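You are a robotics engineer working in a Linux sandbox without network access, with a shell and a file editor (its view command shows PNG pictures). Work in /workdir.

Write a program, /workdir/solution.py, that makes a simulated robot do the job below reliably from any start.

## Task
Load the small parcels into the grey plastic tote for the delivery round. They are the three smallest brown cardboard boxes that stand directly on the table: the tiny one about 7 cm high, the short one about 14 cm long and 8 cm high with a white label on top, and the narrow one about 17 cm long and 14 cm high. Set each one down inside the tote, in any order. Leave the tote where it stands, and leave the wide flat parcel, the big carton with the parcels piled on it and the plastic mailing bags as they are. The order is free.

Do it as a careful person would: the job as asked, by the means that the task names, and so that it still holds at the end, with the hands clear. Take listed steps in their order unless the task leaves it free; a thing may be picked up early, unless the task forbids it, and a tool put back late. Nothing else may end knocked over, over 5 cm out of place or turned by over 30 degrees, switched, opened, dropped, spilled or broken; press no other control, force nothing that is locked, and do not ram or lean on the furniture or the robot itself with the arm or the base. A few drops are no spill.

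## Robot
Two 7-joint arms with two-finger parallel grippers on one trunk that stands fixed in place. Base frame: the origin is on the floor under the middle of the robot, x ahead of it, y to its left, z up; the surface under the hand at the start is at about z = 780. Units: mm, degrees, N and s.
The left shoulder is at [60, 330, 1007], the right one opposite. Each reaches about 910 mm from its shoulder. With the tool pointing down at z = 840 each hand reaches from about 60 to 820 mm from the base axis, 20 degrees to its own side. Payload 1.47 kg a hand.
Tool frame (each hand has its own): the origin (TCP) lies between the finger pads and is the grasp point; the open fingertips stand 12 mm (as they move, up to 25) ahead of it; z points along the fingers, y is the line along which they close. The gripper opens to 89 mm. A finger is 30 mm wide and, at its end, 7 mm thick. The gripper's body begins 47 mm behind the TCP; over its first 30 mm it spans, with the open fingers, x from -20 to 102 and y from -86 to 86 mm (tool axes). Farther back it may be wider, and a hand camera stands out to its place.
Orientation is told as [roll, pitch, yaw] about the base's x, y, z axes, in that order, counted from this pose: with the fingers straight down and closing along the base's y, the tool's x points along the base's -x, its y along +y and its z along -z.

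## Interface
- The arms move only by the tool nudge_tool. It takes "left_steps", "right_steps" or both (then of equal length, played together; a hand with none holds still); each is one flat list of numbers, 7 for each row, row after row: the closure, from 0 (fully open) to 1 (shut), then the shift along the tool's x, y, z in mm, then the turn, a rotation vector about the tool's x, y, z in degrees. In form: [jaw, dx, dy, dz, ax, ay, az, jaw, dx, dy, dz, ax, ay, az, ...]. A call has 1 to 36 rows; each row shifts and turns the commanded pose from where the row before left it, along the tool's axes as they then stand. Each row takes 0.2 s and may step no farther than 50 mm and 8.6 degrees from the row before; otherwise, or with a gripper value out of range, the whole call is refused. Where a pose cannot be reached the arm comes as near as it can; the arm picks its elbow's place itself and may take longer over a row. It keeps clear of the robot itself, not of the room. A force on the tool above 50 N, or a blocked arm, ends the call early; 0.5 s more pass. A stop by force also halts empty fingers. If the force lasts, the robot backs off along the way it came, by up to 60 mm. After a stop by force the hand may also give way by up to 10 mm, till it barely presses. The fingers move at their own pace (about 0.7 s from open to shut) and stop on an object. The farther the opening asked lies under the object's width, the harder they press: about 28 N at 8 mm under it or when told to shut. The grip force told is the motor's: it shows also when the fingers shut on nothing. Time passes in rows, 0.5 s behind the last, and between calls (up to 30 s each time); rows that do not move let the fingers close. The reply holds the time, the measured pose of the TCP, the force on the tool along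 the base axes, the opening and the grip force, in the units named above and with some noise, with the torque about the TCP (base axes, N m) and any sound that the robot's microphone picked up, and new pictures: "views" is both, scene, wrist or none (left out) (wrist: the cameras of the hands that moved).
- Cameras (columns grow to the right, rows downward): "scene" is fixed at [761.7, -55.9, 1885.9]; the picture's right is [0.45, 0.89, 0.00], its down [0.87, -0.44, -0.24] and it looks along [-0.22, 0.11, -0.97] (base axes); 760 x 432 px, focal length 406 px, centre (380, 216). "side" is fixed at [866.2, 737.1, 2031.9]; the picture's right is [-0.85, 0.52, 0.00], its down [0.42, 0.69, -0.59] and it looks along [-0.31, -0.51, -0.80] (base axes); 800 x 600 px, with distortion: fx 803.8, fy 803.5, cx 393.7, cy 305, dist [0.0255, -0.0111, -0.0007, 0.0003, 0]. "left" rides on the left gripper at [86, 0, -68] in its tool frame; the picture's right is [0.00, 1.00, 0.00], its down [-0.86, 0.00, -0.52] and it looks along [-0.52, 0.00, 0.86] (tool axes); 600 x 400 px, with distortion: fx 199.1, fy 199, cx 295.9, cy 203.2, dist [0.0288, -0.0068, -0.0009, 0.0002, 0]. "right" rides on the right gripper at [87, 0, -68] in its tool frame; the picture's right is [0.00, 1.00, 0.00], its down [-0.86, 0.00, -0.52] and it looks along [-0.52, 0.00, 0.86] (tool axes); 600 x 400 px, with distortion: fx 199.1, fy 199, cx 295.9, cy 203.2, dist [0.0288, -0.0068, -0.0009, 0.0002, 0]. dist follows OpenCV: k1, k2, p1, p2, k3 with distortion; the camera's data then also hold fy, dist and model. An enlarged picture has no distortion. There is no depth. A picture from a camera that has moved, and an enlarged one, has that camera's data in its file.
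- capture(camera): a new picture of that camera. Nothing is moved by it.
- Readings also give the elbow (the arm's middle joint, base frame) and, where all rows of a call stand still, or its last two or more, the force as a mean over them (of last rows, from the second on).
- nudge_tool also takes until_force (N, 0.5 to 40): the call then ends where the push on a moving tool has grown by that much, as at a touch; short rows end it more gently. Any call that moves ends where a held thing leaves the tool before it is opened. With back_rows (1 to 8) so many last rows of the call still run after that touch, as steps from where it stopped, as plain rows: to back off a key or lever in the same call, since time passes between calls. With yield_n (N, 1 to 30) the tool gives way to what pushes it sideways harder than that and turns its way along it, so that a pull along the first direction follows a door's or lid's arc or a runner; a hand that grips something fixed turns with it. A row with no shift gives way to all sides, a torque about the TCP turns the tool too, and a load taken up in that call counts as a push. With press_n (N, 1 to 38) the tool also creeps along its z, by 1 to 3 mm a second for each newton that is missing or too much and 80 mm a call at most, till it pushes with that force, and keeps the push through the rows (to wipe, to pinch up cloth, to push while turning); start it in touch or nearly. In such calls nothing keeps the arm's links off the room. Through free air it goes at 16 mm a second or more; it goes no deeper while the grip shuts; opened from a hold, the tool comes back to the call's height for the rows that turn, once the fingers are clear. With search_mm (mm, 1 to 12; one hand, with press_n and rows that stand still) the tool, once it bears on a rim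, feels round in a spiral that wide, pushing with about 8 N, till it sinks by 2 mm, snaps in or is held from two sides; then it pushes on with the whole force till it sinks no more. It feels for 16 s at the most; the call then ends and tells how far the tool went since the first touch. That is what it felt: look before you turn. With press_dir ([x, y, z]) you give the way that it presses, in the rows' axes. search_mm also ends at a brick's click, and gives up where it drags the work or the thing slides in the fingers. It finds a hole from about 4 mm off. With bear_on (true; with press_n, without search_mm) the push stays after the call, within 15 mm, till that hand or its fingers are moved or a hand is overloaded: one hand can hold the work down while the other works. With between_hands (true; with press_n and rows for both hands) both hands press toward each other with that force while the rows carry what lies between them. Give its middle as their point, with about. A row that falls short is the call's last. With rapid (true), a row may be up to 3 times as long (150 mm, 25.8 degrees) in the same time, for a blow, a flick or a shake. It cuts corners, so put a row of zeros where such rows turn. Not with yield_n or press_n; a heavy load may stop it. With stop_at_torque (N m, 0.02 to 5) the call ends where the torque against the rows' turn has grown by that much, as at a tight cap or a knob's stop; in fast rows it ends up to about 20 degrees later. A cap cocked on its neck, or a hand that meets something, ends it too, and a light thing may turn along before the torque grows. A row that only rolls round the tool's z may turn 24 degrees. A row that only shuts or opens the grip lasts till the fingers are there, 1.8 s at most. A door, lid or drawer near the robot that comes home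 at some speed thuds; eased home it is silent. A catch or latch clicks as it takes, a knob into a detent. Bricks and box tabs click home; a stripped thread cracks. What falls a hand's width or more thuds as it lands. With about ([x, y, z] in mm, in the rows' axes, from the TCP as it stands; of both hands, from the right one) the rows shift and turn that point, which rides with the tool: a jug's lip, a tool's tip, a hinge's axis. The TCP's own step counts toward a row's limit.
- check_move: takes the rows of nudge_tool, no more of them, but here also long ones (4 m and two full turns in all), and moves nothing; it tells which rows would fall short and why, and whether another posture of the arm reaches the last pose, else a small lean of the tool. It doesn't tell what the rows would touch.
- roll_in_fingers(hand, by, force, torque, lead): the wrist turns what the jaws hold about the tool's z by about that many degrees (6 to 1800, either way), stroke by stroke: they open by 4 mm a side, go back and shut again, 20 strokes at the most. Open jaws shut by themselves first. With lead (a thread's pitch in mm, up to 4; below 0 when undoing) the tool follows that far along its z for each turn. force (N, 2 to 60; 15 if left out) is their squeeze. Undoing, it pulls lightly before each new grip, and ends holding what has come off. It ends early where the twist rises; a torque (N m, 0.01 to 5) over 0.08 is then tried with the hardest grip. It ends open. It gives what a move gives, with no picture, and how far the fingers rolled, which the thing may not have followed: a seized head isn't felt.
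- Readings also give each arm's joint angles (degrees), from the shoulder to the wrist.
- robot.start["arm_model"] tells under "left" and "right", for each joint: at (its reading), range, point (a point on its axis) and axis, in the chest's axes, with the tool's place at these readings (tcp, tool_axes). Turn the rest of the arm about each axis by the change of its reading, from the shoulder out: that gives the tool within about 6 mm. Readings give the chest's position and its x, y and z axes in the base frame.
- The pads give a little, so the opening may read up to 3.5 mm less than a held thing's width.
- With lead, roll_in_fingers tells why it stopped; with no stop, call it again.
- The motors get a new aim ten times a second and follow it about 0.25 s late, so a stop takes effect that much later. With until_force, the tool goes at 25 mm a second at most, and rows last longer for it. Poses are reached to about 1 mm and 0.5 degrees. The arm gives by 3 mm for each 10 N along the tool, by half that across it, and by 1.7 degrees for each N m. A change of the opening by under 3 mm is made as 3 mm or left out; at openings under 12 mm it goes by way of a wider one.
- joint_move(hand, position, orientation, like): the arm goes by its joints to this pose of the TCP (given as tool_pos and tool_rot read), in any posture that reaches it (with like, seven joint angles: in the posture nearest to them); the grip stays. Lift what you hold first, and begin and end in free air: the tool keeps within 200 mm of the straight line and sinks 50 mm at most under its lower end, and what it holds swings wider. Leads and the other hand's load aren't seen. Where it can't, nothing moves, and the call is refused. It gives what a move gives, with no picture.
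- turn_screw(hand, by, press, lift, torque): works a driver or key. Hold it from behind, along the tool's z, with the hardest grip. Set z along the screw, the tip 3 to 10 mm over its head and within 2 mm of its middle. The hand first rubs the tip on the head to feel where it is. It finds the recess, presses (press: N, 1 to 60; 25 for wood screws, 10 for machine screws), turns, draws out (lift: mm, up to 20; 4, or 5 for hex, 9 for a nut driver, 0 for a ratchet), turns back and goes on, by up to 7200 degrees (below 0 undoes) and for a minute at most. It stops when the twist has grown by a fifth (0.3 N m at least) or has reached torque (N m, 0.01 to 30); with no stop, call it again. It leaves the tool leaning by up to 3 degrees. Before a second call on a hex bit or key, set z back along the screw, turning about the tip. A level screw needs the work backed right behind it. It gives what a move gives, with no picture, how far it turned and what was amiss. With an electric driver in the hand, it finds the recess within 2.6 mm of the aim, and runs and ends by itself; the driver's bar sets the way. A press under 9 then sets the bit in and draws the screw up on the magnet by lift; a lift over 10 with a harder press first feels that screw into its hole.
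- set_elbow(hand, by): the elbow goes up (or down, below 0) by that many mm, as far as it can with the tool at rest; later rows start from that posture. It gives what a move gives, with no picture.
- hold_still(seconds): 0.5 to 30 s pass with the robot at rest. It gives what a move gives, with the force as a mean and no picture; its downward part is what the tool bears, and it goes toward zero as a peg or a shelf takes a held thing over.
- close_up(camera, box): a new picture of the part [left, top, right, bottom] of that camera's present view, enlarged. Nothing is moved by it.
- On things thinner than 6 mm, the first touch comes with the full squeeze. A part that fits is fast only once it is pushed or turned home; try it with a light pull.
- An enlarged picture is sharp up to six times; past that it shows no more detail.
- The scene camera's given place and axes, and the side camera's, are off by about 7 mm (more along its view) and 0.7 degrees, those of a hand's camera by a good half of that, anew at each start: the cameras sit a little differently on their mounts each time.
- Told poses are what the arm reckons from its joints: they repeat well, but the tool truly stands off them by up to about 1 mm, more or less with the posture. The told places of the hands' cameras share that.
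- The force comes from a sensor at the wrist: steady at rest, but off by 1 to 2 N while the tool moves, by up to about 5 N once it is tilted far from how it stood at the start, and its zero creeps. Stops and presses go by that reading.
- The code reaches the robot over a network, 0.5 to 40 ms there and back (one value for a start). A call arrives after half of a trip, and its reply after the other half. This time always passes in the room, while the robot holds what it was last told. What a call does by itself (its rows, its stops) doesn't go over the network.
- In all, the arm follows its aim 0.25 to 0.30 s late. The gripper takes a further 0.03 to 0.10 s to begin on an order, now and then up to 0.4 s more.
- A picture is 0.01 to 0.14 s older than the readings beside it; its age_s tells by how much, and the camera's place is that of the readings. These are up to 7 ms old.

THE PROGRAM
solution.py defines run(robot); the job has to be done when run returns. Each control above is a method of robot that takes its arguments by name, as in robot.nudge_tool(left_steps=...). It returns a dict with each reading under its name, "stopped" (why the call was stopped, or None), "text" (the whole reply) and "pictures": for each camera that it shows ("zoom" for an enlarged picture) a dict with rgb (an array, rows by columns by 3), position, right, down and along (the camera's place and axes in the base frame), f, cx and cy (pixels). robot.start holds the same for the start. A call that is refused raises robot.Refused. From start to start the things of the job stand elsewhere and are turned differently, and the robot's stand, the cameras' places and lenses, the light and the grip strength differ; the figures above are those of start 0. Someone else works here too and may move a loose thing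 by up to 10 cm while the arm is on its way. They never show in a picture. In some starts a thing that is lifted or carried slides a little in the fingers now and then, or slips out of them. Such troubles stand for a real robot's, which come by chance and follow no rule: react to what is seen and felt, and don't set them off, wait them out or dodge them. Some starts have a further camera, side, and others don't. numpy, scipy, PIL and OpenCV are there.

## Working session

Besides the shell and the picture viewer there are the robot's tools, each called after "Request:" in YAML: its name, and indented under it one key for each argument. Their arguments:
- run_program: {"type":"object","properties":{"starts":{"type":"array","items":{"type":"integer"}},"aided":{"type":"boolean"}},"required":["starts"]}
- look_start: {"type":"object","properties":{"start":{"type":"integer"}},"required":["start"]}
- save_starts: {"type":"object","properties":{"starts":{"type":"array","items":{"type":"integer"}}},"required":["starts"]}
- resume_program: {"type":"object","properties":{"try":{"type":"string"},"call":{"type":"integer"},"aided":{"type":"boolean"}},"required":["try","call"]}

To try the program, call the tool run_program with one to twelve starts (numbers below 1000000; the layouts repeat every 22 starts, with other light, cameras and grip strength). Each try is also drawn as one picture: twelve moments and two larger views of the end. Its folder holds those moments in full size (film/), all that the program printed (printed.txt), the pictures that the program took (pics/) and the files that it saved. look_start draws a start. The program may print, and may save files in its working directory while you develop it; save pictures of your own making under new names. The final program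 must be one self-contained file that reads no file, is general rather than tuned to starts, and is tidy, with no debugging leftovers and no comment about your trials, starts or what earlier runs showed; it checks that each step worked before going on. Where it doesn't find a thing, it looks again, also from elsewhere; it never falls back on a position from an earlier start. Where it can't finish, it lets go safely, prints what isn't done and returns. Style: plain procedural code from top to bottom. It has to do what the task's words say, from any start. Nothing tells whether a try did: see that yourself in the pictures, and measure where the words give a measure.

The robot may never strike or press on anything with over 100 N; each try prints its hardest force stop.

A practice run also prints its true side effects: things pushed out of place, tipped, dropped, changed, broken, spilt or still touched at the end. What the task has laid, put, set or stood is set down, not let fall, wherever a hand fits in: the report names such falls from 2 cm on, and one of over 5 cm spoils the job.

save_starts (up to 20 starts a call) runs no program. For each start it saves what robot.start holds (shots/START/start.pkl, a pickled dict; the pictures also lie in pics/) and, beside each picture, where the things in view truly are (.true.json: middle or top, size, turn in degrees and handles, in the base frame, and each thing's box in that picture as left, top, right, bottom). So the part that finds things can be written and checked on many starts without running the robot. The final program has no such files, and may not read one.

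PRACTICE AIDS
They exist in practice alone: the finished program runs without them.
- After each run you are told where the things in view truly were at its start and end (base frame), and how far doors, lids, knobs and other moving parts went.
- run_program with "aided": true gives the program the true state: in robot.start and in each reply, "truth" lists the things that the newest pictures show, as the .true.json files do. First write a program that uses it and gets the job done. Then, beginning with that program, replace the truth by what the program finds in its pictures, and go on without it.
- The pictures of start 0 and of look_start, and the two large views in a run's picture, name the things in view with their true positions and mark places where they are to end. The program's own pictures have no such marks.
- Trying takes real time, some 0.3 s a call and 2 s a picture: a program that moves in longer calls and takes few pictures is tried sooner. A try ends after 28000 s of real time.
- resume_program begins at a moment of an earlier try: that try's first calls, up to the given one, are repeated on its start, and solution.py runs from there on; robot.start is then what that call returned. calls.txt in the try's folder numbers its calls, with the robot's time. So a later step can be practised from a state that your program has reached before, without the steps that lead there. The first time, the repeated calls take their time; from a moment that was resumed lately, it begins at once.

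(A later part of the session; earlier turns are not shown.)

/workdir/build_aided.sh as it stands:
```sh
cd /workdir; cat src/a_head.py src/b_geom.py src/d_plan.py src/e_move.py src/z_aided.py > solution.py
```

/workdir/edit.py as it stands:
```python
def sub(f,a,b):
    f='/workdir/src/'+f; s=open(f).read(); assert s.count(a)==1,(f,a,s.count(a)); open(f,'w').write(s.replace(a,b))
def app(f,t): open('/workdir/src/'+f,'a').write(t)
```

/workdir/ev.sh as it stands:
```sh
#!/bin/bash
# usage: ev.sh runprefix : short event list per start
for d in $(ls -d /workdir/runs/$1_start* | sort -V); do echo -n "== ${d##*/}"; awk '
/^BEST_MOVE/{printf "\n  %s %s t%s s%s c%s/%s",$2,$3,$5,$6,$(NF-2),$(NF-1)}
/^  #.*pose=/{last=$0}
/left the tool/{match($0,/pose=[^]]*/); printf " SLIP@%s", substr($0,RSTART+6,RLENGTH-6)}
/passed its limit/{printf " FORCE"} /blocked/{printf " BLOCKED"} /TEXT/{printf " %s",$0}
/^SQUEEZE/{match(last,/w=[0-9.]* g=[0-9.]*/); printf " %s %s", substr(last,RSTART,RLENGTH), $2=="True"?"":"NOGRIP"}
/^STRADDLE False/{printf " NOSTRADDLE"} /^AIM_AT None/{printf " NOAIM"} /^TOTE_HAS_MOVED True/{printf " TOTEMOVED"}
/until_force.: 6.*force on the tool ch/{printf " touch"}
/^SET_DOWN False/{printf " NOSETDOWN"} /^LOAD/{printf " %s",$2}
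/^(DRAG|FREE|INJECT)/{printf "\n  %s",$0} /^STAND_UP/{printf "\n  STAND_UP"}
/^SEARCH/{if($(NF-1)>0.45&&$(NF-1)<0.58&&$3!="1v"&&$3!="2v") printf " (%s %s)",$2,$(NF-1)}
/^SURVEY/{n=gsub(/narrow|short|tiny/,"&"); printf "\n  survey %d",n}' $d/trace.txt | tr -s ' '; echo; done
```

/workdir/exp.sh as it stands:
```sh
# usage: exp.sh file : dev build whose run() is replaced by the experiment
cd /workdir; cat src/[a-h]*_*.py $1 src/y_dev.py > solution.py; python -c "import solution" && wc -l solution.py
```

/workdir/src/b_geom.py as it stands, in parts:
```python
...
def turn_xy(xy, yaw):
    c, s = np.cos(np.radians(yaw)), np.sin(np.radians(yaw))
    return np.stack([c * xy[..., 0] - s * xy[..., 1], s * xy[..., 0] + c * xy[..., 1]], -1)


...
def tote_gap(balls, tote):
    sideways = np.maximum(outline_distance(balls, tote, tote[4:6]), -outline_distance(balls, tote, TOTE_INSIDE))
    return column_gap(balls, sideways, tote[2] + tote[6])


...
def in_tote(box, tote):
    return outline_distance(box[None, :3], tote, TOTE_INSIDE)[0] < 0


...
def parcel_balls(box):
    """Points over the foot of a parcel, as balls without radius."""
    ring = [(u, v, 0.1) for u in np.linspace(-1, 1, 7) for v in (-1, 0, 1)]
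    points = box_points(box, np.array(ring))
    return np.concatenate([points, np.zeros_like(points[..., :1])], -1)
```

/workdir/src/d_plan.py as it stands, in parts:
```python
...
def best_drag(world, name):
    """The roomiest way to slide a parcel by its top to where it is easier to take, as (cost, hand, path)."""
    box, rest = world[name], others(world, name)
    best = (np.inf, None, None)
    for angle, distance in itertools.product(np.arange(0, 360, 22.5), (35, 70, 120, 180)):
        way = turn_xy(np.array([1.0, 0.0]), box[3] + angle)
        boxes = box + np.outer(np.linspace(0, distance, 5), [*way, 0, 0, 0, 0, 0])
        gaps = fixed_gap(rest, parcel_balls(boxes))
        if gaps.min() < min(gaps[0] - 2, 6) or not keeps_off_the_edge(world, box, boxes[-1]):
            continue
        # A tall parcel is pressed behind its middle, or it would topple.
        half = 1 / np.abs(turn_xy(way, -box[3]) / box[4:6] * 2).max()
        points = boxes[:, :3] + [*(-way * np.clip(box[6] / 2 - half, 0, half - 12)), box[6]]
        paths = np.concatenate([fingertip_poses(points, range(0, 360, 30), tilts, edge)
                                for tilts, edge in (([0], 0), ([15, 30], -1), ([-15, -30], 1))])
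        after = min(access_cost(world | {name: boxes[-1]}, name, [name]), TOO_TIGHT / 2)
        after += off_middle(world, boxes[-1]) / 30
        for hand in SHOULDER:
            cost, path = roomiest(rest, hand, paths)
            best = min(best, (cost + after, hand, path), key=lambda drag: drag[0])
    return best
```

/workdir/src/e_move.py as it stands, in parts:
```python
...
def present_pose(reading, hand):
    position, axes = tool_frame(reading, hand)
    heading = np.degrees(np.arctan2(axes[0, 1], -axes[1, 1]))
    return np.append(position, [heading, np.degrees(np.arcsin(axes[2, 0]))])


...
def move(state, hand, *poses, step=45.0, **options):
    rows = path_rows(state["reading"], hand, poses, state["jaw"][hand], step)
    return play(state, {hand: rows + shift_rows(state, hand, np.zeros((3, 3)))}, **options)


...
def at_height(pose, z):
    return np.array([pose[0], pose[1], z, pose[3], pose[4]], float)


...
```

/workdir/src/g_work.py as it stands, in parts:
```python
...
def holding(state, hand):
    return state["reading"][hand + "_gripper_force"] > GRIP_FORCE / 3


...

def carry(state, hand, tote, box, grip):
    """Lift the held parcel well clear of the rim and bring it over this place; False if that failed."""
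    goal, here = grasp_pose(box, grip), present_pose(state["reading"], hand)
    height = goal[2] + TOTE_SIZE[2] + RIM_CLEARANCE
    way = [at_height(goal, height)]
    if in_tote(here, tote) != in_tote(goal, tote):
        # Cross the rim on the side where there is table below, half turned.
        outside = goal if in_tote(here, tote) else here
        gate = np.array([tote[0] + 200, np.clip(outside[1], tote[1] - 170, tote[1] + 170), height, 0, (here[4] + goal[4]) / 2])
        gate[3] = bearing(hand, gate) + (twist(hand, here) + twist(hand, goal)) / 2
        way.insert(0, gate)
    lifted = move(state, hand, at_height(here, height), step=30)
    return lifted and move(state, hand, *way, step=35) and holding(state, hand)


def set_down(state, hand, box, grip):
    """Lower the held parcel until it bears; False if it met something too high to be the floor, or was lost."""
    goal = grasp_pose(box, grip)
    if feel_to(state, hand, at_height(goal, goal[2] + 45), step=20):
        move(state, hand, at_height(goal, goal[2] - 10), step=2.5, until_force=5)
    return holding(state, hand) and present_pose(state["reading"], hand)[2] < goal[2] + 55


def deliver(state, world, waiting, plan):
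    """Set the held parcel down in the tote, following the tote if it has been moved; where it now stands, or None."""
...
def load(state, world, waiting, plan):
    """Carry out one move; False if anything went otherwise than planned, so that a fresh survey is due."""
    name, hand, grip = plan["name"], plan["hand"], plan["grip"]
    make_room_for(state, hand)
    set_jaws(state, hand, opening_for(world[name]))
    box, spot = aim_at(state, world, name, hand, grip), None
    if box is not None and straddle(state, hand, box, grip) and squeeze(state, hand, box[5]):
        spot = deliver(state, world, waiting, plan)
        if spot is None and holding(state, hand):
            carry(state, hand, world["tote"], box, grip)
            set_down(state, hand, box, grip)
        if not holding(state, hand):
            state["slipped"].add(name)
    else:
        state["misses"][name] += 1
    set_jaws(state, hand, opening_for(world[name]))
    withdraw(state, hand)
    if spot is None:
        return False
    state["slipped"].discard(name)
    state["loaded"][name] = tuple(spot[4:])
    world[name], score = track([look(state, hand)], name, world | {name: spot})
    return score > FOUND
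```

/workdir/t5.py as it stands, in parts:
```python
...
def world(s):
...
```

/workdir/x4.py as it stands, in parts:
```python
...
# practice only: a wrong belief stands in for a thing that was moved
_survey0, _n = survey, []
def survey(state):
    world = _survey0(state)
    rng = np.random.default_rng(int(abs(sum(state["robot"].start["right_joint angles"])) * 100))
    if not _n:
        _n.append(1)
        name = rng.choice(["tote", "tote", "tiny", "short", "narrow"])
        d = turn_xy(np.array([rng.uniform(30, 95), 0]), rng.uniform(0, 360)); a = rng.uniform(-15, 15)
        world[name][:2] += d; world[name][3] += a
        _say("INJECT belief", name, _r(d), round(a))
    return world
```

```bash
cd /workdir && python - <<'E'
from edit import *
sub('d_plan.py','(35, 70, 120, 180)','(35, 65, 100, 140, 180)')
sub('g_work.py','''def carry(state''','''def clear_the_lip(state, hand, box, tote):
    """Draw a held parcel that stands against the tote out from under the lip of its rim; its place after that."""
    short_by = 15 - tote_gap(parcel_balls(box), tote)
    if in_tote(box, tote) or short_by <= 0:
        return box
    local = turn_xy(box[:2] - tote[:2], -tote[3])
    away = turn_xy(local - np.clip(local, -tote[4:6] / 2, tote[4:6] / 2), tote[3])
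    away *= short_by / np.linalg.norm(away)
    here = present_pose(state["reading"], hand)
    move(state, hand, here + [0, 0, 8, 0, 0], here + [*away, 8, 0, 0], step=8)
    return box + [*away, 0, 0, 0, 0, 0]


def carry(state''')
sub('g_work.py','''        spot = deliver(state, world, waiting, plan)
''','''        box = clear_the_lip(state, hand, box, world["tote"])
        spot = deliver(state, world, waiting, plan)
''')
sub('g_work.py','''        move(state, hand, at_height(goal, goal[2] - 10), step=2.5, until_force=5)
''','''        move(state, hand, at_height(goal, goal[2] - 10), step=2.5, until_force=5)
    if holding(state, hand) and 15 < present_pose(state["reading"], hand)[2] - goal[2] < 70:
        # It has slid or turned in the fingers and bears on an edge: a firmer push sets it flat.
        move(state, hand, goal, step=2.5, until_force=10)
''')
E
sed -i 's/_survey0, _n = survey, \[\]/_survey0, _once = survey, []/; s/if not _n:/if not _once:/; s/_n.append(1)/_once.append(1)/' x4.py
sed -n '/practice only: a wrong belief/,$p' x4.py > x5.py; cat x5.py; ./exp.sh x5.py
```

```text
# practice only: a wrong belief stands in for a thing that was moved
_survey0, _once = survey, []
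def survey(state):
    world = _survey0(state)
    rng = np.random.default_rng(int(abs(sum(state["robot"].start["right_joint angles"])) * 100))
    if not _once:
        _once.append(1)
        name = rng.choice(["tote", "tote", "tiny", "short", "narrow"])
        d = turn_xy(np.array([rng.uniform(30, 95), 0]), rng.uniform(0, 360)); a = rng.uniform(-15, 15)
        world[name][:2] += d; world[name][3] += a
        _say("INJECT belief", name, _r(d), round(a))
    return world
1168 solution.py
```

Request:
run_program:
  starts: [72,73,74,75,76,77,78,79,80,81,82,84]

```text
start 72: the program ran to its end; ended at 246 s after 91 calls; force stops 0; side effects: none; picture: runs/015_start72/film.png
truly, at the start (base frame, mm): narrow parcel middle [600.0, 107.0, 849.0], turned -5.0 degrees; tote top [400.0, -250.0, 784.0], turned -90.0 degrees; short parcel middle [753.0, -143.0, 822.0], turned 172.0 degrees; tiny parcel middle [620.0, -178.0, 813.0], turned 177.0 degrees; tote box middle [400.0, -250.0, 870.0], turned -90.0 degrees; wide flat parcel middle [776.0, -335.0, 811.0], turned -98.0 degrees; mailing bag middle [647.0, -575.0, 795.0], turned -70.0 degrees
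truly, at the end (base frame, mm): narrow parcel middle [437.0, -163.0, 853.0], turned 1.0 degrees; tote top [400.0, -250.0, 784.0], turned -90.0 degrees; short parcel middle [425.0, -321.0, 826.0], turned 90.0 degrees; tiny parcel middle [329.0, -201.0, 817.0], turned -179.0 degrees
All three parcels are set down in the tote.

start 73: the program ran to its end; ended at 251 s after 93 calls; force stops 0; side effects: none; picture: runs/015_start73/film.png
truly, at the start (base frame, mm): narrow parcel middle [513.0, 79.0, 849.0], turned -130.0 degrees; tote top [400.0, -250.0, 784.0], turned -90.0 degrees; short parcel middle [686.0, 1.0, 822.0], turned 7.0 degrees; tiny parcel middle [822.0, -148.0, 813.0], turned -111.0 degrees; tote box middle [400.0, -250.0, 870.0], turned -90.0 degrees
truly, at the end (base frame, mm): narrow parcel middle [438.0, -175.0, 853.0], turned 180.0 degrees; short parcel middle [408.0, -322.0, 826.0], turned -91.0 degrees; tiny parcel middle [332.0, -165.0, 817.0], turned 0.0 degrees
All three parcels are set down in the tote.

start 74: the program ran to its end; ended at 564 s after 177 calls; force stops 0; side effects: none; picture: runs/015_start74/film.png
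truly, at the start (base frame, mm): narrow parcel middle [632.0, 76.0, 849.0], turned 179.0 degrees; tote top [371.0, -218.0, 784.0], turned 88.0 degrees; short parcel middle [739.0, -84.0, 822.0], turned 6.0 degrees; tiny parcel middle [620.0, -234.0, 813.0], turned -169.0 degrees; tote box middle [371.0, -218.0, 870.0], turned 88.0 degrees; right elastic cord middle [376.0, 681.0, 744.0]
truly, at the end (base frame, mm): narrow parcel middle [412.0, -129.0, 853.0], turned 178.0 degrees; tote top [371.0, -218.0, 784.0], turned 88.0 degrees; short parcel middle [372.0, -289.0, 826.0], turned -91.0 degrees; tiny parcel middle [316.0, -143.0, 817.0], turned 178.0 degrees
All three parcels are set down in the tote.

start 75: the program ran to its end; ended at 497 s after 164 calls; force stops 0; side effects: none; picture: runs/015_start75/film.png
truly, at the start (base frame, mm): narrow parcel middle [564.0, 125.0, 849.0], turned 154.0 degrees; tote top [400.0, -250.0, 784.0], turned -90.0 degrees; short parcel middle [675.0, -102.0, 822.0], turned -74.0 degrees; tiny parcel middle [822.0, -148.0, 813.0], turned -111.0 degrees; tote box middle [400.0, -250.0, 870.0], turned -90.0 degrees; right elastic cord middle [426.0, 731.0, 744.0]
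truly, at the end (base frame, mm): narrow parcel middle [364.0, -239.0, 853.0], turned 89.0 degrees; tote top [400.0, -250.0, 784.0], turned -90.0 degrees; short parcel middle [414.0, -333.0, 826.0], turned -90.0 degrees; tiny parcel middle [368.0, -131.0, 817.0], turned -90.0 degrees
All three parcels are set down in the tote.

start 76: the program ran to its end; ended at 338 s after 113 calls; force stops 0; side effects: none; picture: runs/015_start76/film.png
truly, at the start (base frame, mm): narrow parcel middle [660.0, 137.0, 849.0], turned 57.0 degrees; tote top [365.0, -231.0, 784.0], turned 89.0 degrees; short parcel middle [739.0, -17.0, 822.0], turned 75.0 degrees; tiny parcel middle [711.0, -181.0, 813.0], turned 31.0 degrees; tote box middle [365.0, -231.0, 870.0], turned 89.0 degrees; right elastic cord middle [426.0, 731.0, 744.0]
truly, at the end (base frame, mm): narrow parcel middle [405.0, -145.0, 853.0], turned -1.0 degrees; tote top [365.0, -231.0, 784.0], turned 89.0 degrees; short parcel middle [345.0, -305.0, 826.0], turned 89.0 degrees; tiny parcel middle [295.0, -183.0, 817.0], turned -1.0 degrees
All three parcels are set down in the tote.

start 77: the program ran to its end; ended at 323 s after 116 calls; force stops 0; side effects: none; picture: runs/015_start77/film.png
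truly, at the start (base frame, mm): narrow parcel middle [504.0, 121.0, 849.0], turned -42.0 degrees; tote top [381.0, -237.0, 784.0], turned 88.0 degrees; short parcel middle [722.0, 9.0, 822.0], turned -68.0 degrees; tiny parcel middle [669.0, -130.0, 813.0], turned 20.0 degrees; tote box middle [381.0, -237.0, 870.0], turned 88.0 degrees
truly, at the end (base frame, mm): narrow parcel middle [421.0, -168.0, 853.0], turned -1.0 degrees; tote top [381.0, -237.0, 784.0], turned 88.0 degrees; short parcel middle [404.0, -311.0, 826.0], turned -92.0 degrees; tiny parcel middle [325.0, -176.0, 817.0], turned -2.0 degrees
All three parcels are set down in the tote.

start 78: the program ran to its end; ended at 345 s after 122 calls; force stops 0; side effects: none; picture: runs/015_start78/film.png
truly, at the start (base frame, mm): narrow parcel middle [621.0, 97.0, 849.0], turned -121.0 degrees; tote top [478.0, -280.0, 784.0], turned 96.0 degrees; short parcel middle [808.0, -53.0, 822.0], turned 82.0 degrees; tiny parcel middle [815.0, -231.0, 813.0], turned 5.0 degrees; tote box middle [478.0, -280.0, 870.0], turned 96.0 degrees; right elastic cord middle [476.0, 681.0, 744.0]
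truly, at the end (base frame, mm): narrow parcel middle [454.0, -279.0, 853.0], turned -85.0 degrees; tote top [478.0, -280.0, 784.0], turned 96.0 degrees; short parcel middle [521.0, -187.0, 826.0], turned 95.0 degrees; tiny parcel middle [520.0, -356.0, 817.0], turned 5.0 degrees
All three parcels are set down in the tote.

start 79: the program ran to its end; ended at 566 s after 198 calls; force stops 0; side effects: none; picture: runs/015_start79/film.png
truly, at the start (base frame, mm): narrow parcel middle [818.0, 212.0, 849.0], turned -94.0 degrees; tote top [415.0, -166.0, 784.0], turned 93.0 degrees; short parcel middle [678.0, -83.0, 822.0], turned 142.0 degrees; tiny parcel middle [822.0, -148.0, 813.0], turned -111.0 degrees; tote box middle [415.0, -166.0, 870.0], turned 93.0 degrees; right elastic cord middle [426.0, 732.0, 744.0]
truly, at the end (base frame, mm): narrow parcel middle [452.0, -147.0, 853.0], turned -87.0 degrees; tote top [414.0, -163.0, 784.0], turned 93.0 degrees; short parcel middle [429.0, -244.0, 826.0], turned 93.0 degrees; tiny parcel middle [375.0, -41.0, 817.0], turned -88.0 degrees
All three parcels are set down in the tote.

start 80: the program ran to its end; ended at 392 s after 137 calls; force stops 0; side effects: none; picture: runs/015_start80/film.png
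truly, at the start (base frame, mm): narrow parcel middle [692.0, 80.0, 849.0], turned 82.0 degrees; tote top [400.0, -300.0, 784.0], turned -90.0 degrees; short parcel middle [709.0, -130.0, 822.0], turned -6.0 degrees; tiny parcel middle [822.0, -198.0, 813.0], turned -111.0 degrees; tote box middle [400.0, -300.0, 870.0], turned -90.0 degrees; right elastic cord middle [426.0, 681.0, 744.0]
truly, at the end (base frame, mm): narrow parcel middle [386.0, -288.0, 853.0], turned 90.0 degrees; tote top [400.0, -300.0, 784.0], turned -90.0 degrees; short parcel middle [353.0, -386.0, 826.0], turned -90.0 degrees; tiny parcel middle [365.0, -181.0, 817.0], turned -90.0 degrees
All three parcels are set down in the tote.

start 81: the program ran to its end; ended at 322 s after 109 calls; force stops 0; side effects: none; picture: runs/015_start81/film.png
truly, at the start (base frame, mm): narrow parcel middle [598.0, 190.0, 849.0], turned 96.0 degrees; tote top [414.0, -250.0, 784.0], turned -90.0 degrees; short parcel middle [698.0, -10.0, 822.0], turned 109.0 degrees; tiny parcel middle [685.0, -154.0, 813.0], turned 143.0 degrees; tote box middle [414.0, -250.0, 870.0], turned -90.0 degrees; mailing bag middle [647.0, -575.0, 795.0], turned -70.0 degrees; right elastic cord middle [426.0, 732.0, 744.0]; wide flat parcel middle [776.0, -335.0, 811.0], turned -98.0 degrees
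truly, at the end (base frame, mm): narrow parcel middle [454.0, -321.0, 853.0], turned 0.0 degrees; tote top [414.0, -250.0, 784.0], turned -90.0 degrees; short parcel middle [417.0, -174.0, 826.0], turned 90.0 degrees; tiny parcel middle [356.0, -308.0, 817.0], turned 180.0 degrees
All three parcels are set down in the tote.

start 82: the program ran to its end; ended at 315 s after 110 calls; force stops 0; side effects: none; picture: runs/015_start82/film.png
truly, at the start (base frame, mm): narrow parcel middle [650.0, 77.0, 849.0], turned -152.0 degrees; tote top [363.0, -159.0, 784.0], turned 88.0 degrees; short parcel middle [673.0, -222.0, 822.0], turned -84.0 degrees; tiny parcel middle [822.0, -198.0, 813.0], turned -111.0 degrees; tote box middle [363.0, -159.0, 870.0], turned 88.0 degrees; right elastic cord middle [426.0, 681.0, 744.0]; mailing bag middle [647.0, -625.0, 795.0], turned -70.0 degrees; wide flat parcel middle [776.0, -385.0, 811.0], turned -98.0 degrees
truly, at the end (base frame, mm): narrow parcel middle [403.0, -88.0, 853.0], turned 177.0 degrees; tote top [363.0, -159.0, 784.0], turned 88.0 degrees; short parcel middle [360.0, -231.0, 826.0], turned -92.0 degrees; tiny parcel middle [296.0, -73.0, 817.0], turned -2.0 degrees
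All three parcels are set down in the tote.

start 84: the program ran to its end; ended at 259 s after 94 calls; force stops 0; side effects: none; picture: runs/015_start84/film.png
truly, at the start (base frame, mm): narrow parcel middle [592.0, 31.0, 849.0], turned 103.0 degrees; tote top [350.0, -300.0, 784.0], turned -90.0 degrees; short parcel middle [628.0, -100.0, 822.0], turned -105.0 degrees; tiny parcel middle [712.0, -229.0, 813.0], turned -149.0 degrees; tote box middle [350.0, -300.0, 870.0], turned -90.0 degrees; wide flat parcel middle [726.0, -385.0, 811.0], turned -98.0 degrees; mailing bag middle [597.0, -625.0, 795.0], turned -70.0 degrees
truly, at the end (base frame, mm): narrow parcel middle [386.0, -228.0, 853.0], turned 1.0 degrees; tote top [350.0, -300.0, 784.0], turned -90.0 degrees; short parcel middle [336.0, -372.0, 826.0], turned -90.0 degrees; tiny parcel middle [291.0, -239.0, 817.0], turned 179.0 degrees
All three parcels are set down in the tote.
```

```bash
cd /workdir; ./ev.sh 015
```

```text
== 015_start72
 INJECT belief tote [-16.9, -55.8] -7
 survey 3
 short right t15.0, s0.0] c2.6/7.4 w=81.5 g=16.3 TOTEMOVED
 short right t15.0, s0.0] c0.3/5.0 True
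 tiny right t0.0, s-9.0] c2.3/4.6 w=67.9 g=18.0 True
 narrow left t0.0, s0.0] c2.1/2.1 w=80.0 g=16.6 True
 survey 3
== 015_start73 (carton 0.55)
 INJECT belief tote [1.7, -52.6] -1
 survey 3
 short right t10.0, s0.0] c2.1/12.1 w=81.6 g=14.2 TOTEMOVED
 short right t10.0, s0.0] c0.3/11.7 True
 tiny right t35.0, s27.0] c9.1/11.4 w=68.1 g=17.8 True
 narrow left t0.0, s0.0] c2.1/2.1 w=80.1 g=16.4 True
 survey 3
== 015_start74
 INJECT belief tote [49.4, 71.6] 0
 survey 3
 short right t30.0, s0.0] c4.5/12.4 w=81.5 g=13.2 SLIP@739.2, -83.1, 1114.9, 96.2, 32.1 TEXT ['heard: thud'] False (short 0.49)
 survey 3
 tiny right t0.0, s0.0] c3.4/258.3 w=68.0 g=17.7 True
 short right t40.0, s38.3] c248.3/254.0 touch NOAIM False (short 0.49)
 survey 3
 short right t40.0, s38.3] c98.6/106.3 touch NOAIM False (short 0.50)
 survey 3 touch
 DRAG right [821.0, -52.9, 892.2, 30.0, 30.0] -> [684.5, -84.2] 0.5s
 FREE short [820.5, -53.1, 780.0, 57.9, 142.0, 85.0, 83.0] True 1.3s
 survey 3
 short right t0.0, s0.0] c0.2/7.5 w=81.5 g=14.0 True
 narrow left t0.0, s0.0] c7.1/7.1 w=80.5 g=18.2 True
 survey 3
== 015_start75
 INJECT belief tiny [11.1, 63.5] 1
 survey 3
 DRAG right [835.5, -84.6, 875.2, 30.0, 30.0] -> [760.8, 79.1] 0.3s
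 FREE tiny [835.1, -84.9, 780.0, 69.5, 100.0, 68.0, 66.0] True 0.6s
 survey 3
 short right t0.0, s0.0] c1.3/11.3 w=81.6 g=12.2 SLIP@676.2, -103.0, 985.9, 16.4, 0.0 False
 survey 3
 short right t0.0, s0.0] c1.3/11.0 w=81.2 g=19.3 SLIP@677.5, -100.5, 1060.0, 15.9, 1.9 False
 survey 3
 tiny right t35.0, s27.0] c7.5/10.9 w=68.0 g=20.3 True
 short right t0.0, s0.0] c1.3/3.4 w=81.2 g=18.8 True
 narrow left t0.0, s0.0] c2.0/2.0 w=80.4 g=20.6 True
 survey 3
== 015_start76
 INJECT belief narrow [-54.5, -8.8] -12
 survey 3
 tiny right t0.0, s-9.0] c2.4/5.9 w=68.4 g=17.2 True
 short right t15.0, s0.0] c1.3/3.3 w=82.1 g=15.1 SLIP@738.7, -16.6, 1104.9, -13.1, 25.2 TEXT ['heard: thud'] False (short 0.48)
 survey 3
 narrow left t0.0, s0.0] c2.1/3.9 w=80.2 g=16.2 True
 short left t15.0, s0.0] c1.5/1.5 w=82.1 g=10.7 True
 survey 3
== 015_start77
 INJECT belief tote [4.2, -32.8] 11
 survey 3
 tiny right t0.0, s0.0] c0.9/9.7 w=68.0 g=18.3 SLIP@668.5, -129.5, 948.8, 20.0, 0.3 False
 survey 3
 tiny right t0.0, s0.0] c1.0/9.6 w=68.4 g=18.8 True
 short right t15.0, s0.0] c1.1/5.2 w=81.6 g=12.6 True
 narrow left t0.0, s0.0] c3.9/3.9 w=80.1 g=18.6 True
 survey 3
== 015_start78
 INJECT belief tote [-57.7, -41.0] -13
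 survey 3
 short right t30.0, s0.0] c3.3/15.9 w=81.2 g=16.6 TOTEMOVED
 short right t30.0, s0.0] c1.3/14.0 True
 tiny right t15.0, s0.0] c1.7/10.3 w=68.2 g=19.0 SLIP@815.2, -231.0, 942.1, 4.1, 15.1 False (tiny 0.52)
 survey 3
 tiny right t15.0, s9.0] c1.8/7.3 w=67.9 g=16.8 True
 narrow right t15.0, s0.0] c4.3/4.3 w=80.5 g=16.8 True
 survey 3
== 015_start79
 INJECT belief tote [51.8, 6.8] -5
 survey 3
 tiny right t30.0, s27.0] c8.3/19.6 w=68.0 g=18.9 TOTEMOVED
 tiny right t30.0, s27.0] c2.0/5.7 BLOCKED TEXT ['the right forearm leant on something, up to 57 N', 'hardest press of base, trunk or arm so far: 57 N'] NOSETDOWN TEXT ['the right forearm leant on something, up to 9 N', 'hardest press of base, trunk or arm so far: 57 N'] TEXT ['hardest press of base, trunk or arm so far: 57 N'] BLOCKED TEXT ['the right forearm leant on something, up to 58 N', 'hardest press of base, trunk or arm so far: 57 N'] NOSETDOWN TEXT ['heard: thud', 'hardest press of base, trunk or arm so far: 57 N'] TEXT ['hardest press of base, trunk or arm so far: 57 N'] TEXT ['hardest press of base, trunk or arm so far: 57 N'] False TEXT ['hardest press of base, trunk or arm so far: 57 N'] TEXT ['hardest press of base, trunk or arm so far: 57 N'] TEXT ['hardest press of base, trunk or arm so far: 57 N'] TEXT ['hardest press of base, trunk or arm so far: 57 N'] TEXT ['hardest press of base, trunk or arm so far: 57 N'] TEXT ['hardest press of base, trunk or arm so far: 57 N'] TEXT ['hardest press of base, trunk or arm so far: 57 N'] TEXT ['hardest press of base, trunk or arm so far: 57 N'] TEXT ['hardest press of base, trunk or arm so far: 57 N']
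 survey 3
 tiny right t40.0, s27.0] c50.4/54.4 TEXT ['hardest press of base, trunk or arm so far: 57 N'] TEXT ['hardest press of base, trunk or arm so far: 57 N'] TEXT ['hardest press of base, trunk or arm so far: 57 N'] touch TEXT ['hardest press of base, trunk or arm so far: 57 N'] NOAIM TEXT ['hardest press of base, trunk or arm so far: 57 N'] TEXT ['hardest press of base, trunk or arm so far: 57 N'] False TEXT ['hardest press of base, trunk or arm so far: 57 N'] TEXT ['hardest press of base, trunk or arm so far: 57 N'] TEXT ['hardest press of base, trunk or arm so far: 57 N'] TEXT ['hardest press of base, trunk or arm so far: 57 N'] TEXT ['hardest press of base, trunk or arm so far: 57 N'] TEXT ['hardest press of base, trunk or arm so far: 57 N'] TEXT ['hardest press of base, trunk or arm so far: 57 N'] TEXT ['hardest press of base, trunk or arm so far: 57 N']
 survey 3
 short right t0.0, s0.0] c1.4/65.5 TEXT ['hardest press of base, trunk or arm so far: 57 N'] TEXT ['hardest press of base, trunk or arm so far: 57 N'] TEXT ['hardest press of base, trunk or arm so far: 57 N'] TEXT ['hardest press of base, trunk or arm so far: 57 N'] TEXT ['hardest press of base, trunk or arm so far: 57 N'] TEXT ['hardest press of base, trunk or arm so far: 57 N'] TEXT ['hardest press of base, trunk or arm so far: 57 N'] w=81.6 g=11.1 TEXT ['hardest press of base, trunk or arm so far: 57 N'] TEXT ['hardest press of base, trunk or arm so far: 57 N'] TEXT ['hardest press of base, trunk or arm so far: 57 N'] TEXT ['hardest press of base, trunk or arm so far: 57 N'] TEXT ['hardest press of base, trunk or arm so far: 57 N'] TEXT ['hardest press of base, trunk or arm so far: 57 N'] TEXT ['hardest press of base, trunk or arm so far: 57 N'] True
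 tiny right t40.0, s27.0] c61.4/64.1 TEXT ['hardest press of base, trunk or arm so far: 57 N'] TEXT ['hardest press of base, trunk or arm so far: 57 N'] TEXT ['hardest press of base, trunk or arm so far: 57 N'] touch TEXT ['hardest press of base, trunk or arm so far: 57 N'] NOAIM TEXT ['hardest press of base, trunk or arm so far: 57 N'] TEXT ['hardest press of base, trunk or arm so far: 57 N'] False TEXT ['hardest press of base, trunk or arm so far: 57 N'] TEXT ['hardest press of base, trunk or arm so far: 57 N'] TEXT ['hardest press of base, trunk or arm so far: 57 N'] TEXT ['hardest press of base, trunk or arm so far: 57 N'] TEXT ['hardest press of base, trunk or arm so far: 57 N'] TEXT ['hardest press of base, trunk or arm so far: 57 N'] TEXT ['hardest press of base, trunk or arm so far: 57 N'] TEXT ['hardest press of base, trunk or arm so far: 57 N'] TEXT ['hardest press of base, trunk or arm so far: 57 N']
 survey 3 TEXT ['hardest press of base, trunk or arm so far: 57 N'] TEXT ['hardest press of base, trunk or arm so far: 57 N'] TEXT ['hardest press of base, trunk or arm so far: 57 N'] TEXT ['hardest press of base, trunk or arm so far: 57 N'] touch TEXT ['hardest press of base, trunk or arm so far: 57 N'] TEXT ['hardest press of base, trunk or arm so far: 57 N'] TEXT ['hardest press of base, trunk or arm so far: 57 N'] TEXT ['hardest press of base, trunk or arm so far: 57 N'] TEXT ['hardest press of base, trunk or arm so far: 57 N']
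 DRAG right [834.4, -139.2, 875.2, 30.0, 30.0] -> [700.0, -19.5] 0.5s
 FREE tiny [834.0, -139.4, 780.0, 70.8, 100.0, 68.0, 66.0] True 1.4s TEXT ['hardest press of base, trunk or arm so far: 57 N'] TEXT ['hardest press of base, trunk or arm so far: 57 N'] TEXT ['hardest press of base, trunk or arm so far: 57 N'] TEXT ['hardest press of base, trunk or arm so far: 57 N'] TEXT ['hardest press of base, trunk or arm so far: 57 N'] TEXT ['hardest press of base, trunk or arm so far: 57 N'] TEXT ['hardest press of base, trunk or arm so far: 57 N']
 survey 3
 tiny right t0.0, s-18.0] c2.1/4.8 TEXT ['hardest press of base, trunk or arm so far: 57 N'] TEXT ['hardest press of base, trunk or arm so far: 57 N'] TEXT ['hardest press of base, trunk or arm so far: 57 N'] TEXT ['hardest press of base, trunk or arm so far: 57 N'] TEXT ['hardest press of base, trunk or arm so far: 57 N'] TEXT ['hardest press of base, trunk or arm so far: 57 N'] TEXT ['hardest press of base, trunk or arm so far: 57 N'] w=68.4 g=17.8 TEXT ['hardest press of base, trunk or arm so far: 57 N'] TEXT ['hardest press of base, trunk or arm so far: 57 N'] TEXT ['hardest press of base, trunk or arm so far: 57 N'] TEXT ['hardest press of base, trunk or arm so far: 57 N'] TEXT ['hardest press of base, trunk or arm so far: 57 N'] TEXT ['hardest press of base, trunk or arm so far: 57 N'] TEXT ['hardest press of base, trunk or arm so far: 57 N'] True
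 narrow left t20.0, s0.0] c2.5/2.5 TEXT ['hardest press of base, trunk or arm so far: 57 N'] TEXT ['hardest press of base, trunk or arm so far: 57 N'] TEXT ['hardest press of base, trunk or arm so far: 57 N'] TEXT ['hardest press of base, trunk or arm so far: 57 N'] TEXT ['hardest press of base, trunk or arm so far: 57 N'] TEXT ['hardest press of base, trunk or arm so far: 57 N'] TEXT ['hardest press of base, trunk or arm so far: 57 N'] w=80.4 g=18.9 TEXT ['hardest press of base, trunk or arm so far: 57 N'] TEXT ['hardest press of base, trunk or arm so far: 57 N'] TEXT ['hardest press of base, trunk or arm so far: 57 N'] TEXT ['hardest press of base, trunk or arm so far: 57 N'] TEXT ['hardest press of base, trunk or arm so far: 57 N'] TEXT ['hardest press of base, trunk or arm so far: 57 N'] TEXT ['hardest press of base, trunk or arm so far: 57 N'] True TEXT ['hardest press of base, trunk or arm so far: 57 N'] TEXT ['hardest press of base, trunk or arm so far: 57 N'] TEXT ['hardest press of base, trunk or arm so far: 57 N'] TEXT ['hardest press of base, trunk or arm so far: 57 N'] TEXT ['hardest press of base, trunk or arm so far: 57 N'] TEXT ['hardest press of base, trunk or arm so far: 57 N'] TEXT ['hardest press of base, trunk or arm so far: 57 N'] TEXT ['hardest press of base, trunk or arm so far: 57 N'] (narrow 0.54)
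 survey 3 TEXT ['hardest press of base, trunk or arm so far: 57 N']
== 015_start80
 INJECT belief short [69.4, -5.9] -3
 survey 3
 short right t35.0, s-38.3] c10.0/20.6 NOAIM False
 survey 3
 short right t0.0, s0.0] c1.5/12.2 w=81.6 g=14.0 SLIP@708.2, -128.7, 986.8, 84.2, 0.3 False
 survey 3
 short right t0.0, s0.0] c1.4/11.6 w=81.6 g=14.7 True
 tiny right t30.0, s27.0] c7.4/10.0 w=68.1 g=18.4 True
 narrow right t25.0, s0.0] c2.3/2.3 w=80.1 g=17.0 True
 survey 3
== 015_start81
 INJECT belief tiny [75.5, -55.1] -6
 survey 3
 tiny right t0.0, s-27.0] c7.5/10.3 NOAIM False
 survey 3
 tiny right t0.0, s0.0] c1.0/9.3 w=68.0 g=18.5 True
 short right t5.0, s0.0] c0.5/7.6 w=81.6 g=14.1 True
 narrow right t20.0, s0.0] c6.9/6.9 w=79.9 g=16.2 True
 survey 3
== 015_start82
 INJECT belief tiny [-48.5, 12.6] 11
 survey 3
 short right t0.0, s0.0] c0.3/17.7 w=81.9 g=11.7 True
 tiny right t20.0, s0.0] c13.7/17.4 NOAIM False
 survey 3
 tiny right t30.0, s27.0] c7.6/9.8 w=68.0 g=18.6 True
 narrow left t0.0, s0.0] c2.0/2.0 w=80.0 g=17.0 True (narrow 0.57)
 survey 3
== 015_start84
 INJECT belief tote [44.5, 8.4] -13
 survey 3
 short right t0.0, s-12.8] c2.8/10.8 w=81.6 g=11.4 TOTEMOVED
 short right t0.0, s-12.8] c0.2/16.6 True
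 tiny right t0.0, s0.0] c1.2/7.9 w=68.1 g=20.2 True
 narrow right t0.0, s0.0] c6.2/6.2 w=80.4 g=21.0 True
 survey 3
```

```bash
cd /workdir && sed -i 's|/TEXT/{printf " %s",$0}|/TEXT/\&\&!/TEXT ..hardest/{printf " %s",$0}|' ev.sh; grep -av "TEXT \['hardest" runs/015_start79/trace.txt | sed -n '1,75p' | cut -c1-290
```

```text
  #1 [7.2] right n=33 {} pose=[329.5, -599.8, 1200.6, -45.0, 0.1] w=88.8 g=0.1 F=[0.1, 0.1, 0.0] T=[-0.02, 0.02, 0.0] q=[-6, -16, -30, 92, -8, 102, 8] stop=
  #2 [14.2] left n=32 {} pose=[559.5, 170.7, 1200.7, -25.0, 34.9] w=88.8 g=0.0 F=[-0.8, -0.2, -1.1] T=[-0.02, -0.19, 0.04] q=[28, -15, -10, 108, 3, 52, -9] stop=
  #3 pic 1 left
  #4 [16.3] left n=7 {} pose=[469.8, 59.3, 1199.5, -55.0, 25.0] w=88.8 g=0.0 F=[-0.1, -0.3, -0.9] T=[0.0, -0.06, 0.02] q=[36, -13, -6, 101, 9, 69, -27] stop=
  #5 pic 2 left
  #6 [20.5] left n=15 {} pose=[331.0, 500.3, 1199.5, 29.9, -0.1] w=88.8 g=0.2 F=[-0.1, -0.1, 0.2] T=[0.02, -0.03, 0.0] q=[7, -28, -25, 101, -12, 104, 12] stop=
  #7 pic 3 scene
  #8 [25.1] right n=19 {} pose=[561.0, 59.6, 1197.8, -0.1, 35.0] w=88.8 g=0.2 F=[1.2, 0.3, 0.7] T=[-0.05, 0.2, -0.03] q=[23, 16, 30, 72, -36, 72, 55] stop=
  #9 pic 4 right
  #10 [28.3] right n=13 {} pose=[600.2, -320.3, 1199.8, 14.9, 39.7] w=88.8 g=0.1 F=[0.8, 0.6, 0.8] T=[-0.08, 0.17, -0.02] q=[8, -14, -9, 110, 12, 46, -22] stop=
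  #11 pic 5 right
  #12 [30.6] right n=8 {} pose=[419.3, -250.0, 1199.7, 0.2, 25.3] w=88.8 g=0.1 F=[0.6, 0.5, 0.4] T=[-0.06, 0.11, -0.03] q=[5, -37, 7, 120, 0, 72, 12] stop=
  #13 pic 6 right
SEARCH tote 5v [416.1, -163.2, 780.0, 93.0, 400.0, 300.0, 180.0] 0.80 6.9s
SEARCH flat 5v [774.7, -332.3, 780.0, 172.2, 206.0, 146.0, 62.0] 0.83 4.0s
SEARCH carton 5v [1051.2, -70.7, 780.0, 62.9, 329.0, 240.0, 233.0] 0.65 1.7s
SEARCH narrow 5v [818.3, 213.1, 780.0, 176.0, 168.0, 80.0, 139.0] 0.72 2.0s
SEARCH short 5v [678.7, -82.5, 780.0, 51.3, 142.0, 83.0, 85.0] 0.90 1.3s
SEARCH tiny 5v [821.0, -145.6, 780.0, 68.7, 100.0, 68.0, 66.0] 0.72 1.0s
SEARCH tote 1v [418.9, -174.8, 780.0, 92.8, 400.0, 300.0, 180.0] 0.79 0.1s
INJECT belief tote [51.8, 6.8] -5
SURVEY {'tote': [468, -156, 780, 88, 400, 300, 180], 'flat': [775, -332, 780, 172, 206, 146, 62], 'carton': [1051, -71, 780, 63, 329, 240, 233], 'narrow': [818, 213, 780, 176, 168, 80, 139], 'short': [679, -82, 780, 51, 142, 83, 85], 'tiny': [821, -146, 780, 69, 100, 68, 66]} cams {'left':
BEST_MOVE tiny right [0.0, 30.0, 27.0] [500.1, -277.4, 784.0, 268.2, 100.0, 68.0, 66.0] 8.3 19.6 1.3s
  #14 [51.3] right n=3 {} pose=[419.4, -250.0, 1199.8, 0.2, 25.3] w=78.8 g=0.0 F=[0.8, 0.3, 0.5] T=[-0.04, 0.14, -0.02] q=[5, -37, 7, 120, 0, 72, 12] stop=
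  #15 [55.7] right n=19 {} pose=[803.6, -191.4, 1059.1, 68.6, 33.4] w=78.8 g=0.0 F=[0.2, -0.2, 0.2] T=[0.01, 0.04, 0.03] q=[5, 54, -10, 31, 38, 78, -72] stop=
  #16 [56.6] right n=0 {'hand': 'right', 'by': 200} pose=[803.6, -191.2, 1059.3, 68.6, 33.4] w=78.8 g=0.0 F=[0.3, -0.1, 0.4] T=[-0.01, 0.06, 0.03] q=[5, 54, -10, 31, 38, 78, -72] stop=
  #17 [61.1] right n=12 {'until_force': 6} pose=[803.7, -190.5, 976.3, 68.8, 30.3] w=78.8 g=0.0 F=[0.2, 0.0, 0.8] T=[-0.06, 0.06, 0.02] q=[6, 58, -10, 35, 37, 76, -73] stop=
  #18 pic 7 right
SEARCH tiny 1v [821.0, -146.1, 780.0, 69.3, 100.0, 68.0, 66.0] 0.86 0.2s
  #19 [66.6] right n=14 {'until_force': 6} pose=[810.7, -171.5, 877.0, 68.9, 30.0] w=78.8 g=0.1 F=[-0.1, -0.2, 0.8] T=[-0.03, 0.02, 0.0] q=[8, 63, -8, 42, 38, 66, -77] stop=
  #20 pic 8 right
TRACK tiny [821.6, -147.1, 780.0, 69.0, 100.0, 68.0, 66.0] 0.87 0.2s
AIM_AT [821.8, -146.4, 780.0, 69.0, 100.0, 68.0, 66.0] 0.6s
  #21 [68.3] right n=4 {'until_force': 6} pose=[811.9, -171.1, 878.1, 69.3, 30.0] w=78.8 g=0.0 F=[-0.2, -0.5, 0.7] T=[0.01, 0.0, 0.02] q=[8, 63, -8, 42, 38, 66, -77] stop=
  #22 [72.3] right n=17 {'until_force': 6} pose=[812.0, -171.8, 826.2, 68.8, 30.0] w=78.8 g=0.0 F=[-0.1, -0.5, 0.5] T=[0.03, 0.01, 0.01] q=[9, 66, -11, 44, 42, 62, -80] stop=
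STRADDLE True 0.0s
  #23 [73.9] right n=3 {} pose=[811.9, -171.9, 826.5, 68.9, 30.0] w=68.0 g=18.9 F=[0.3, -0.4, 0.8] T=[0.0, 0.06, 0.02] q=[9, 66, -11, 44, 42, 62, -80] stop=
SQUEEZE True 0.0s
  #24 [76.9] right n=12 {} pose=[810.4, -171.9, 1094.3, 68.3, 36.0] w=68.0 g=18.7 F=[0.4, -0.2, -0.3] T=[-0.05, 0.1, 0.03] q=[7, 50, -9, 35, 38, 72, -74] stop=
  #25 [82.5] right n=25 {} pose=[501.2, -249.6, 1093.7, -91.6, 29.7] w=68.0 g=18.7 F=[0.4, 0.5, -0.8] T=[-0.03, 0.05, -0.03] q=[65, 3, -42, 96, -25, 95, 116] stop=
  #26 pic 9 right
  #27 pic 10 scene
SEARCH tote 2v [416.2, -165.6, 780.0, 93.2, 400.0, 300.0, 180.0] 0.67 0.5s
TOTE_HAS_MOVED True 0.7s
BEST_MOVE tiny right [0.0, 30.0, 27.0] [339.5, -85.8, 784.0, 183.2, 100.0, 68.0, 66.0] 2.0 5.7 0.6s
  #28 [85.2] right n=4 {} pose=[501.1, -249.8, 1094.4, -91.6, 29.7] w=68.0 g=18.6 F=[0.6, 0.6, -0.7] T=[-0.03, 0.07, -0.04] q=[65, 3, -42, 96, -25, 95, 116] stop=
  #29 [93.0] right n=36 {} pose=[366.4, -83.8, 1094.0, -177.0, 29.8] w=68.0 g=18.9 F=[-0.6, 0.0, -1.0] T=[0.0, -0.09, 0.01] q=[155, -71, -61, 86, -37, 126, -94] stop=
  #30 [94.0] right n=2 {} pose=[366.5, -84.0, 1094.0, -177.0, 29.8] w=68.0 g=18.3 F=[-0.5, -0.1, -1.1] T=[0.02, -0.07, 0.0] q=[155, -71, -61, 86, -37, 126, -94] stop=
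  #31 pic 11 right
  #32 pic 12 scene
SEARCH tote 2v [415.9, -165.8, 780.0, 93.0, 400.0, 300.0, 180.0] 0.65 0.6s
TOTE_HAS_MOVED False 0.8s
  #33 [102.6] right n=14 {'until_force': 6} pose=[368.5, -84.9, 927.4, -177.0, 28.9] w=68.0 g=18.5 F=[-0.5, 0.0, -0.5] T=[0.0, -0.1, 0.0] q=[146, -87, -71, 108, -51, 113, -97] stop=row 9 (right hand): the arm was blocked (forearm on somethi
     TEXT ['the right forearm leant on something, up to 57 N', 'hardest press of base, trunk or arm so far: 57 N']
SET_DOWN False 0.0s
DELIVER None 2.2s
  #34 [105.0] right n=9 {} pose=[369.3, -85.1, 1090.8, -177.0, 28.8] w=68.0 g=18.5 F=[-0.4, -0.2, -1.1] T=[0.02, -0.07, 0.0] q=[155, -71, -61, 86, -38, 125, -94] stop=
     TEXT ['the right forearm leant on something, up to 9 N', 'hardest press of base, trunk or arm so far: 57 N']
  #35 [109.8] right n=21 {} pose=[812.1, -172.2, 1089.6, 68.2, 36.4] w=68.0 g=18.9 F=[0.6, -0.1, 0.0] T=[-0.08, 0.12, 0.06] q=[165, -69, -87, 32, -59, 78, -50] stop=
  #36 [115.1] right n=14 {'until_force': 6} pose=[810.8, -168.8, 1017.8, 68.5, 34.9] w=68.0 g=18.4 F=[0.2, -0.4, -0.4] T=[-0.03, 0.05, 0.03] q=[168, -74, -88, 28, -58, 81, -51] stop=row 6 (right hand): the arm was blocked (forearm on somethi
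     TEXT ['the right forearm leant on something, up to 58 N', 'hardest press of base, trunk or arm so far: 57 N']
SET_DOWN False 0.0s
  #37 [116.5] right n=3 {} pose=[810.8, -168.4, 1017.9, 68.5, 34.9] w=79.2 g=0.0 F=[0.2, -0.4, 0.6] T=[0.0, 0.05, 0.02] q=[168, -74, -88, 28, -58, 81, -51] stop=
     TEXT ['heard: thud', 'hardest press of base, trunk or arm so far: 57 N']
  #38 [118.5] right n=7 {} pose=[810.8, -168.7, 1067.9, 68.3, 38.4] w=79.2 g=0.2 F=[0.2, 0.1, 0.6] T=[-0.07, 0.04, 0.01] q=[166, -71, -86, 30, -57, 79, -51] stop=
  #39 [120.0] right n=5 {} pose=[801.5, -191.7, 1120.0, 68.0, 39.8] w=79.2 g=0.0 F=[0.7, -0.2, 0.7] T=[-0.02, 0.1, 0.08] q=[163, -67, -84, 31, -56, 80, -51] stop=
LOAD False 2.8s
  #40 [125.0] right n=22 {} pose=[330.2, -600.4, 1198.4, -44.8, 0.1] w=79.2 g=0.0 F=[-0.2, -0.1, 0.5] T=[0.01, -0.03, 0.01] q=[56, -46, -52, 89, -40, 118, 38] stop=
  #41 [126.8] right n=0 {'hand': 'right', 'position': [330.2, -600.4, 1198.4], 'orientation': [-0.2, 0.1, 135.2], 'like': [5, -18, -38, 91, -11, 103, 11]} pose=[330.6, -600.3, 1197.9, -44.9, 0.1] w=79.2 g=0.2 F=[0.5, -0.1, 0.3] T=[0.03, 0.07, 0.0] q=[3, -18, -37, 92, -11, 102, 10] stop=
  #42 [129.8] left n=12 {} pose=[559.6, 169.5, 1199.7, -25.0, 35.1] w=88.8 g=0.0 F=[-0.5, -0.6, -1.0] T=[0.04, -0.15, 0.07] q=[28, -15, -10, 109, 2, 51, -8] stop=
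  #43 pic 13 left
  #44 [131.9] left n=7 {} pose=[469.9, 60.6, 1200.2, -55.2, 24.8] w=88.8 g=0.1 F=[-0.1, -0.5, -0.7] T=[0.05, -0.06, 0.03] q=[37, -13, -7, 100, 10, 70, -27] stop=
  #45 pic 14 left
  #46 [135.6] left n=15 {} pose=[329.3, 499.3, 1199.5, 30.2, 0.1] w=88.8 g=0.0 F=[0.1, -0.5, 0.0] T=[0.08, 0.02, 0.0] q=[7, -29, -25, 102, -12, 104, 12] stop=
  #47 pic 15 scene
```

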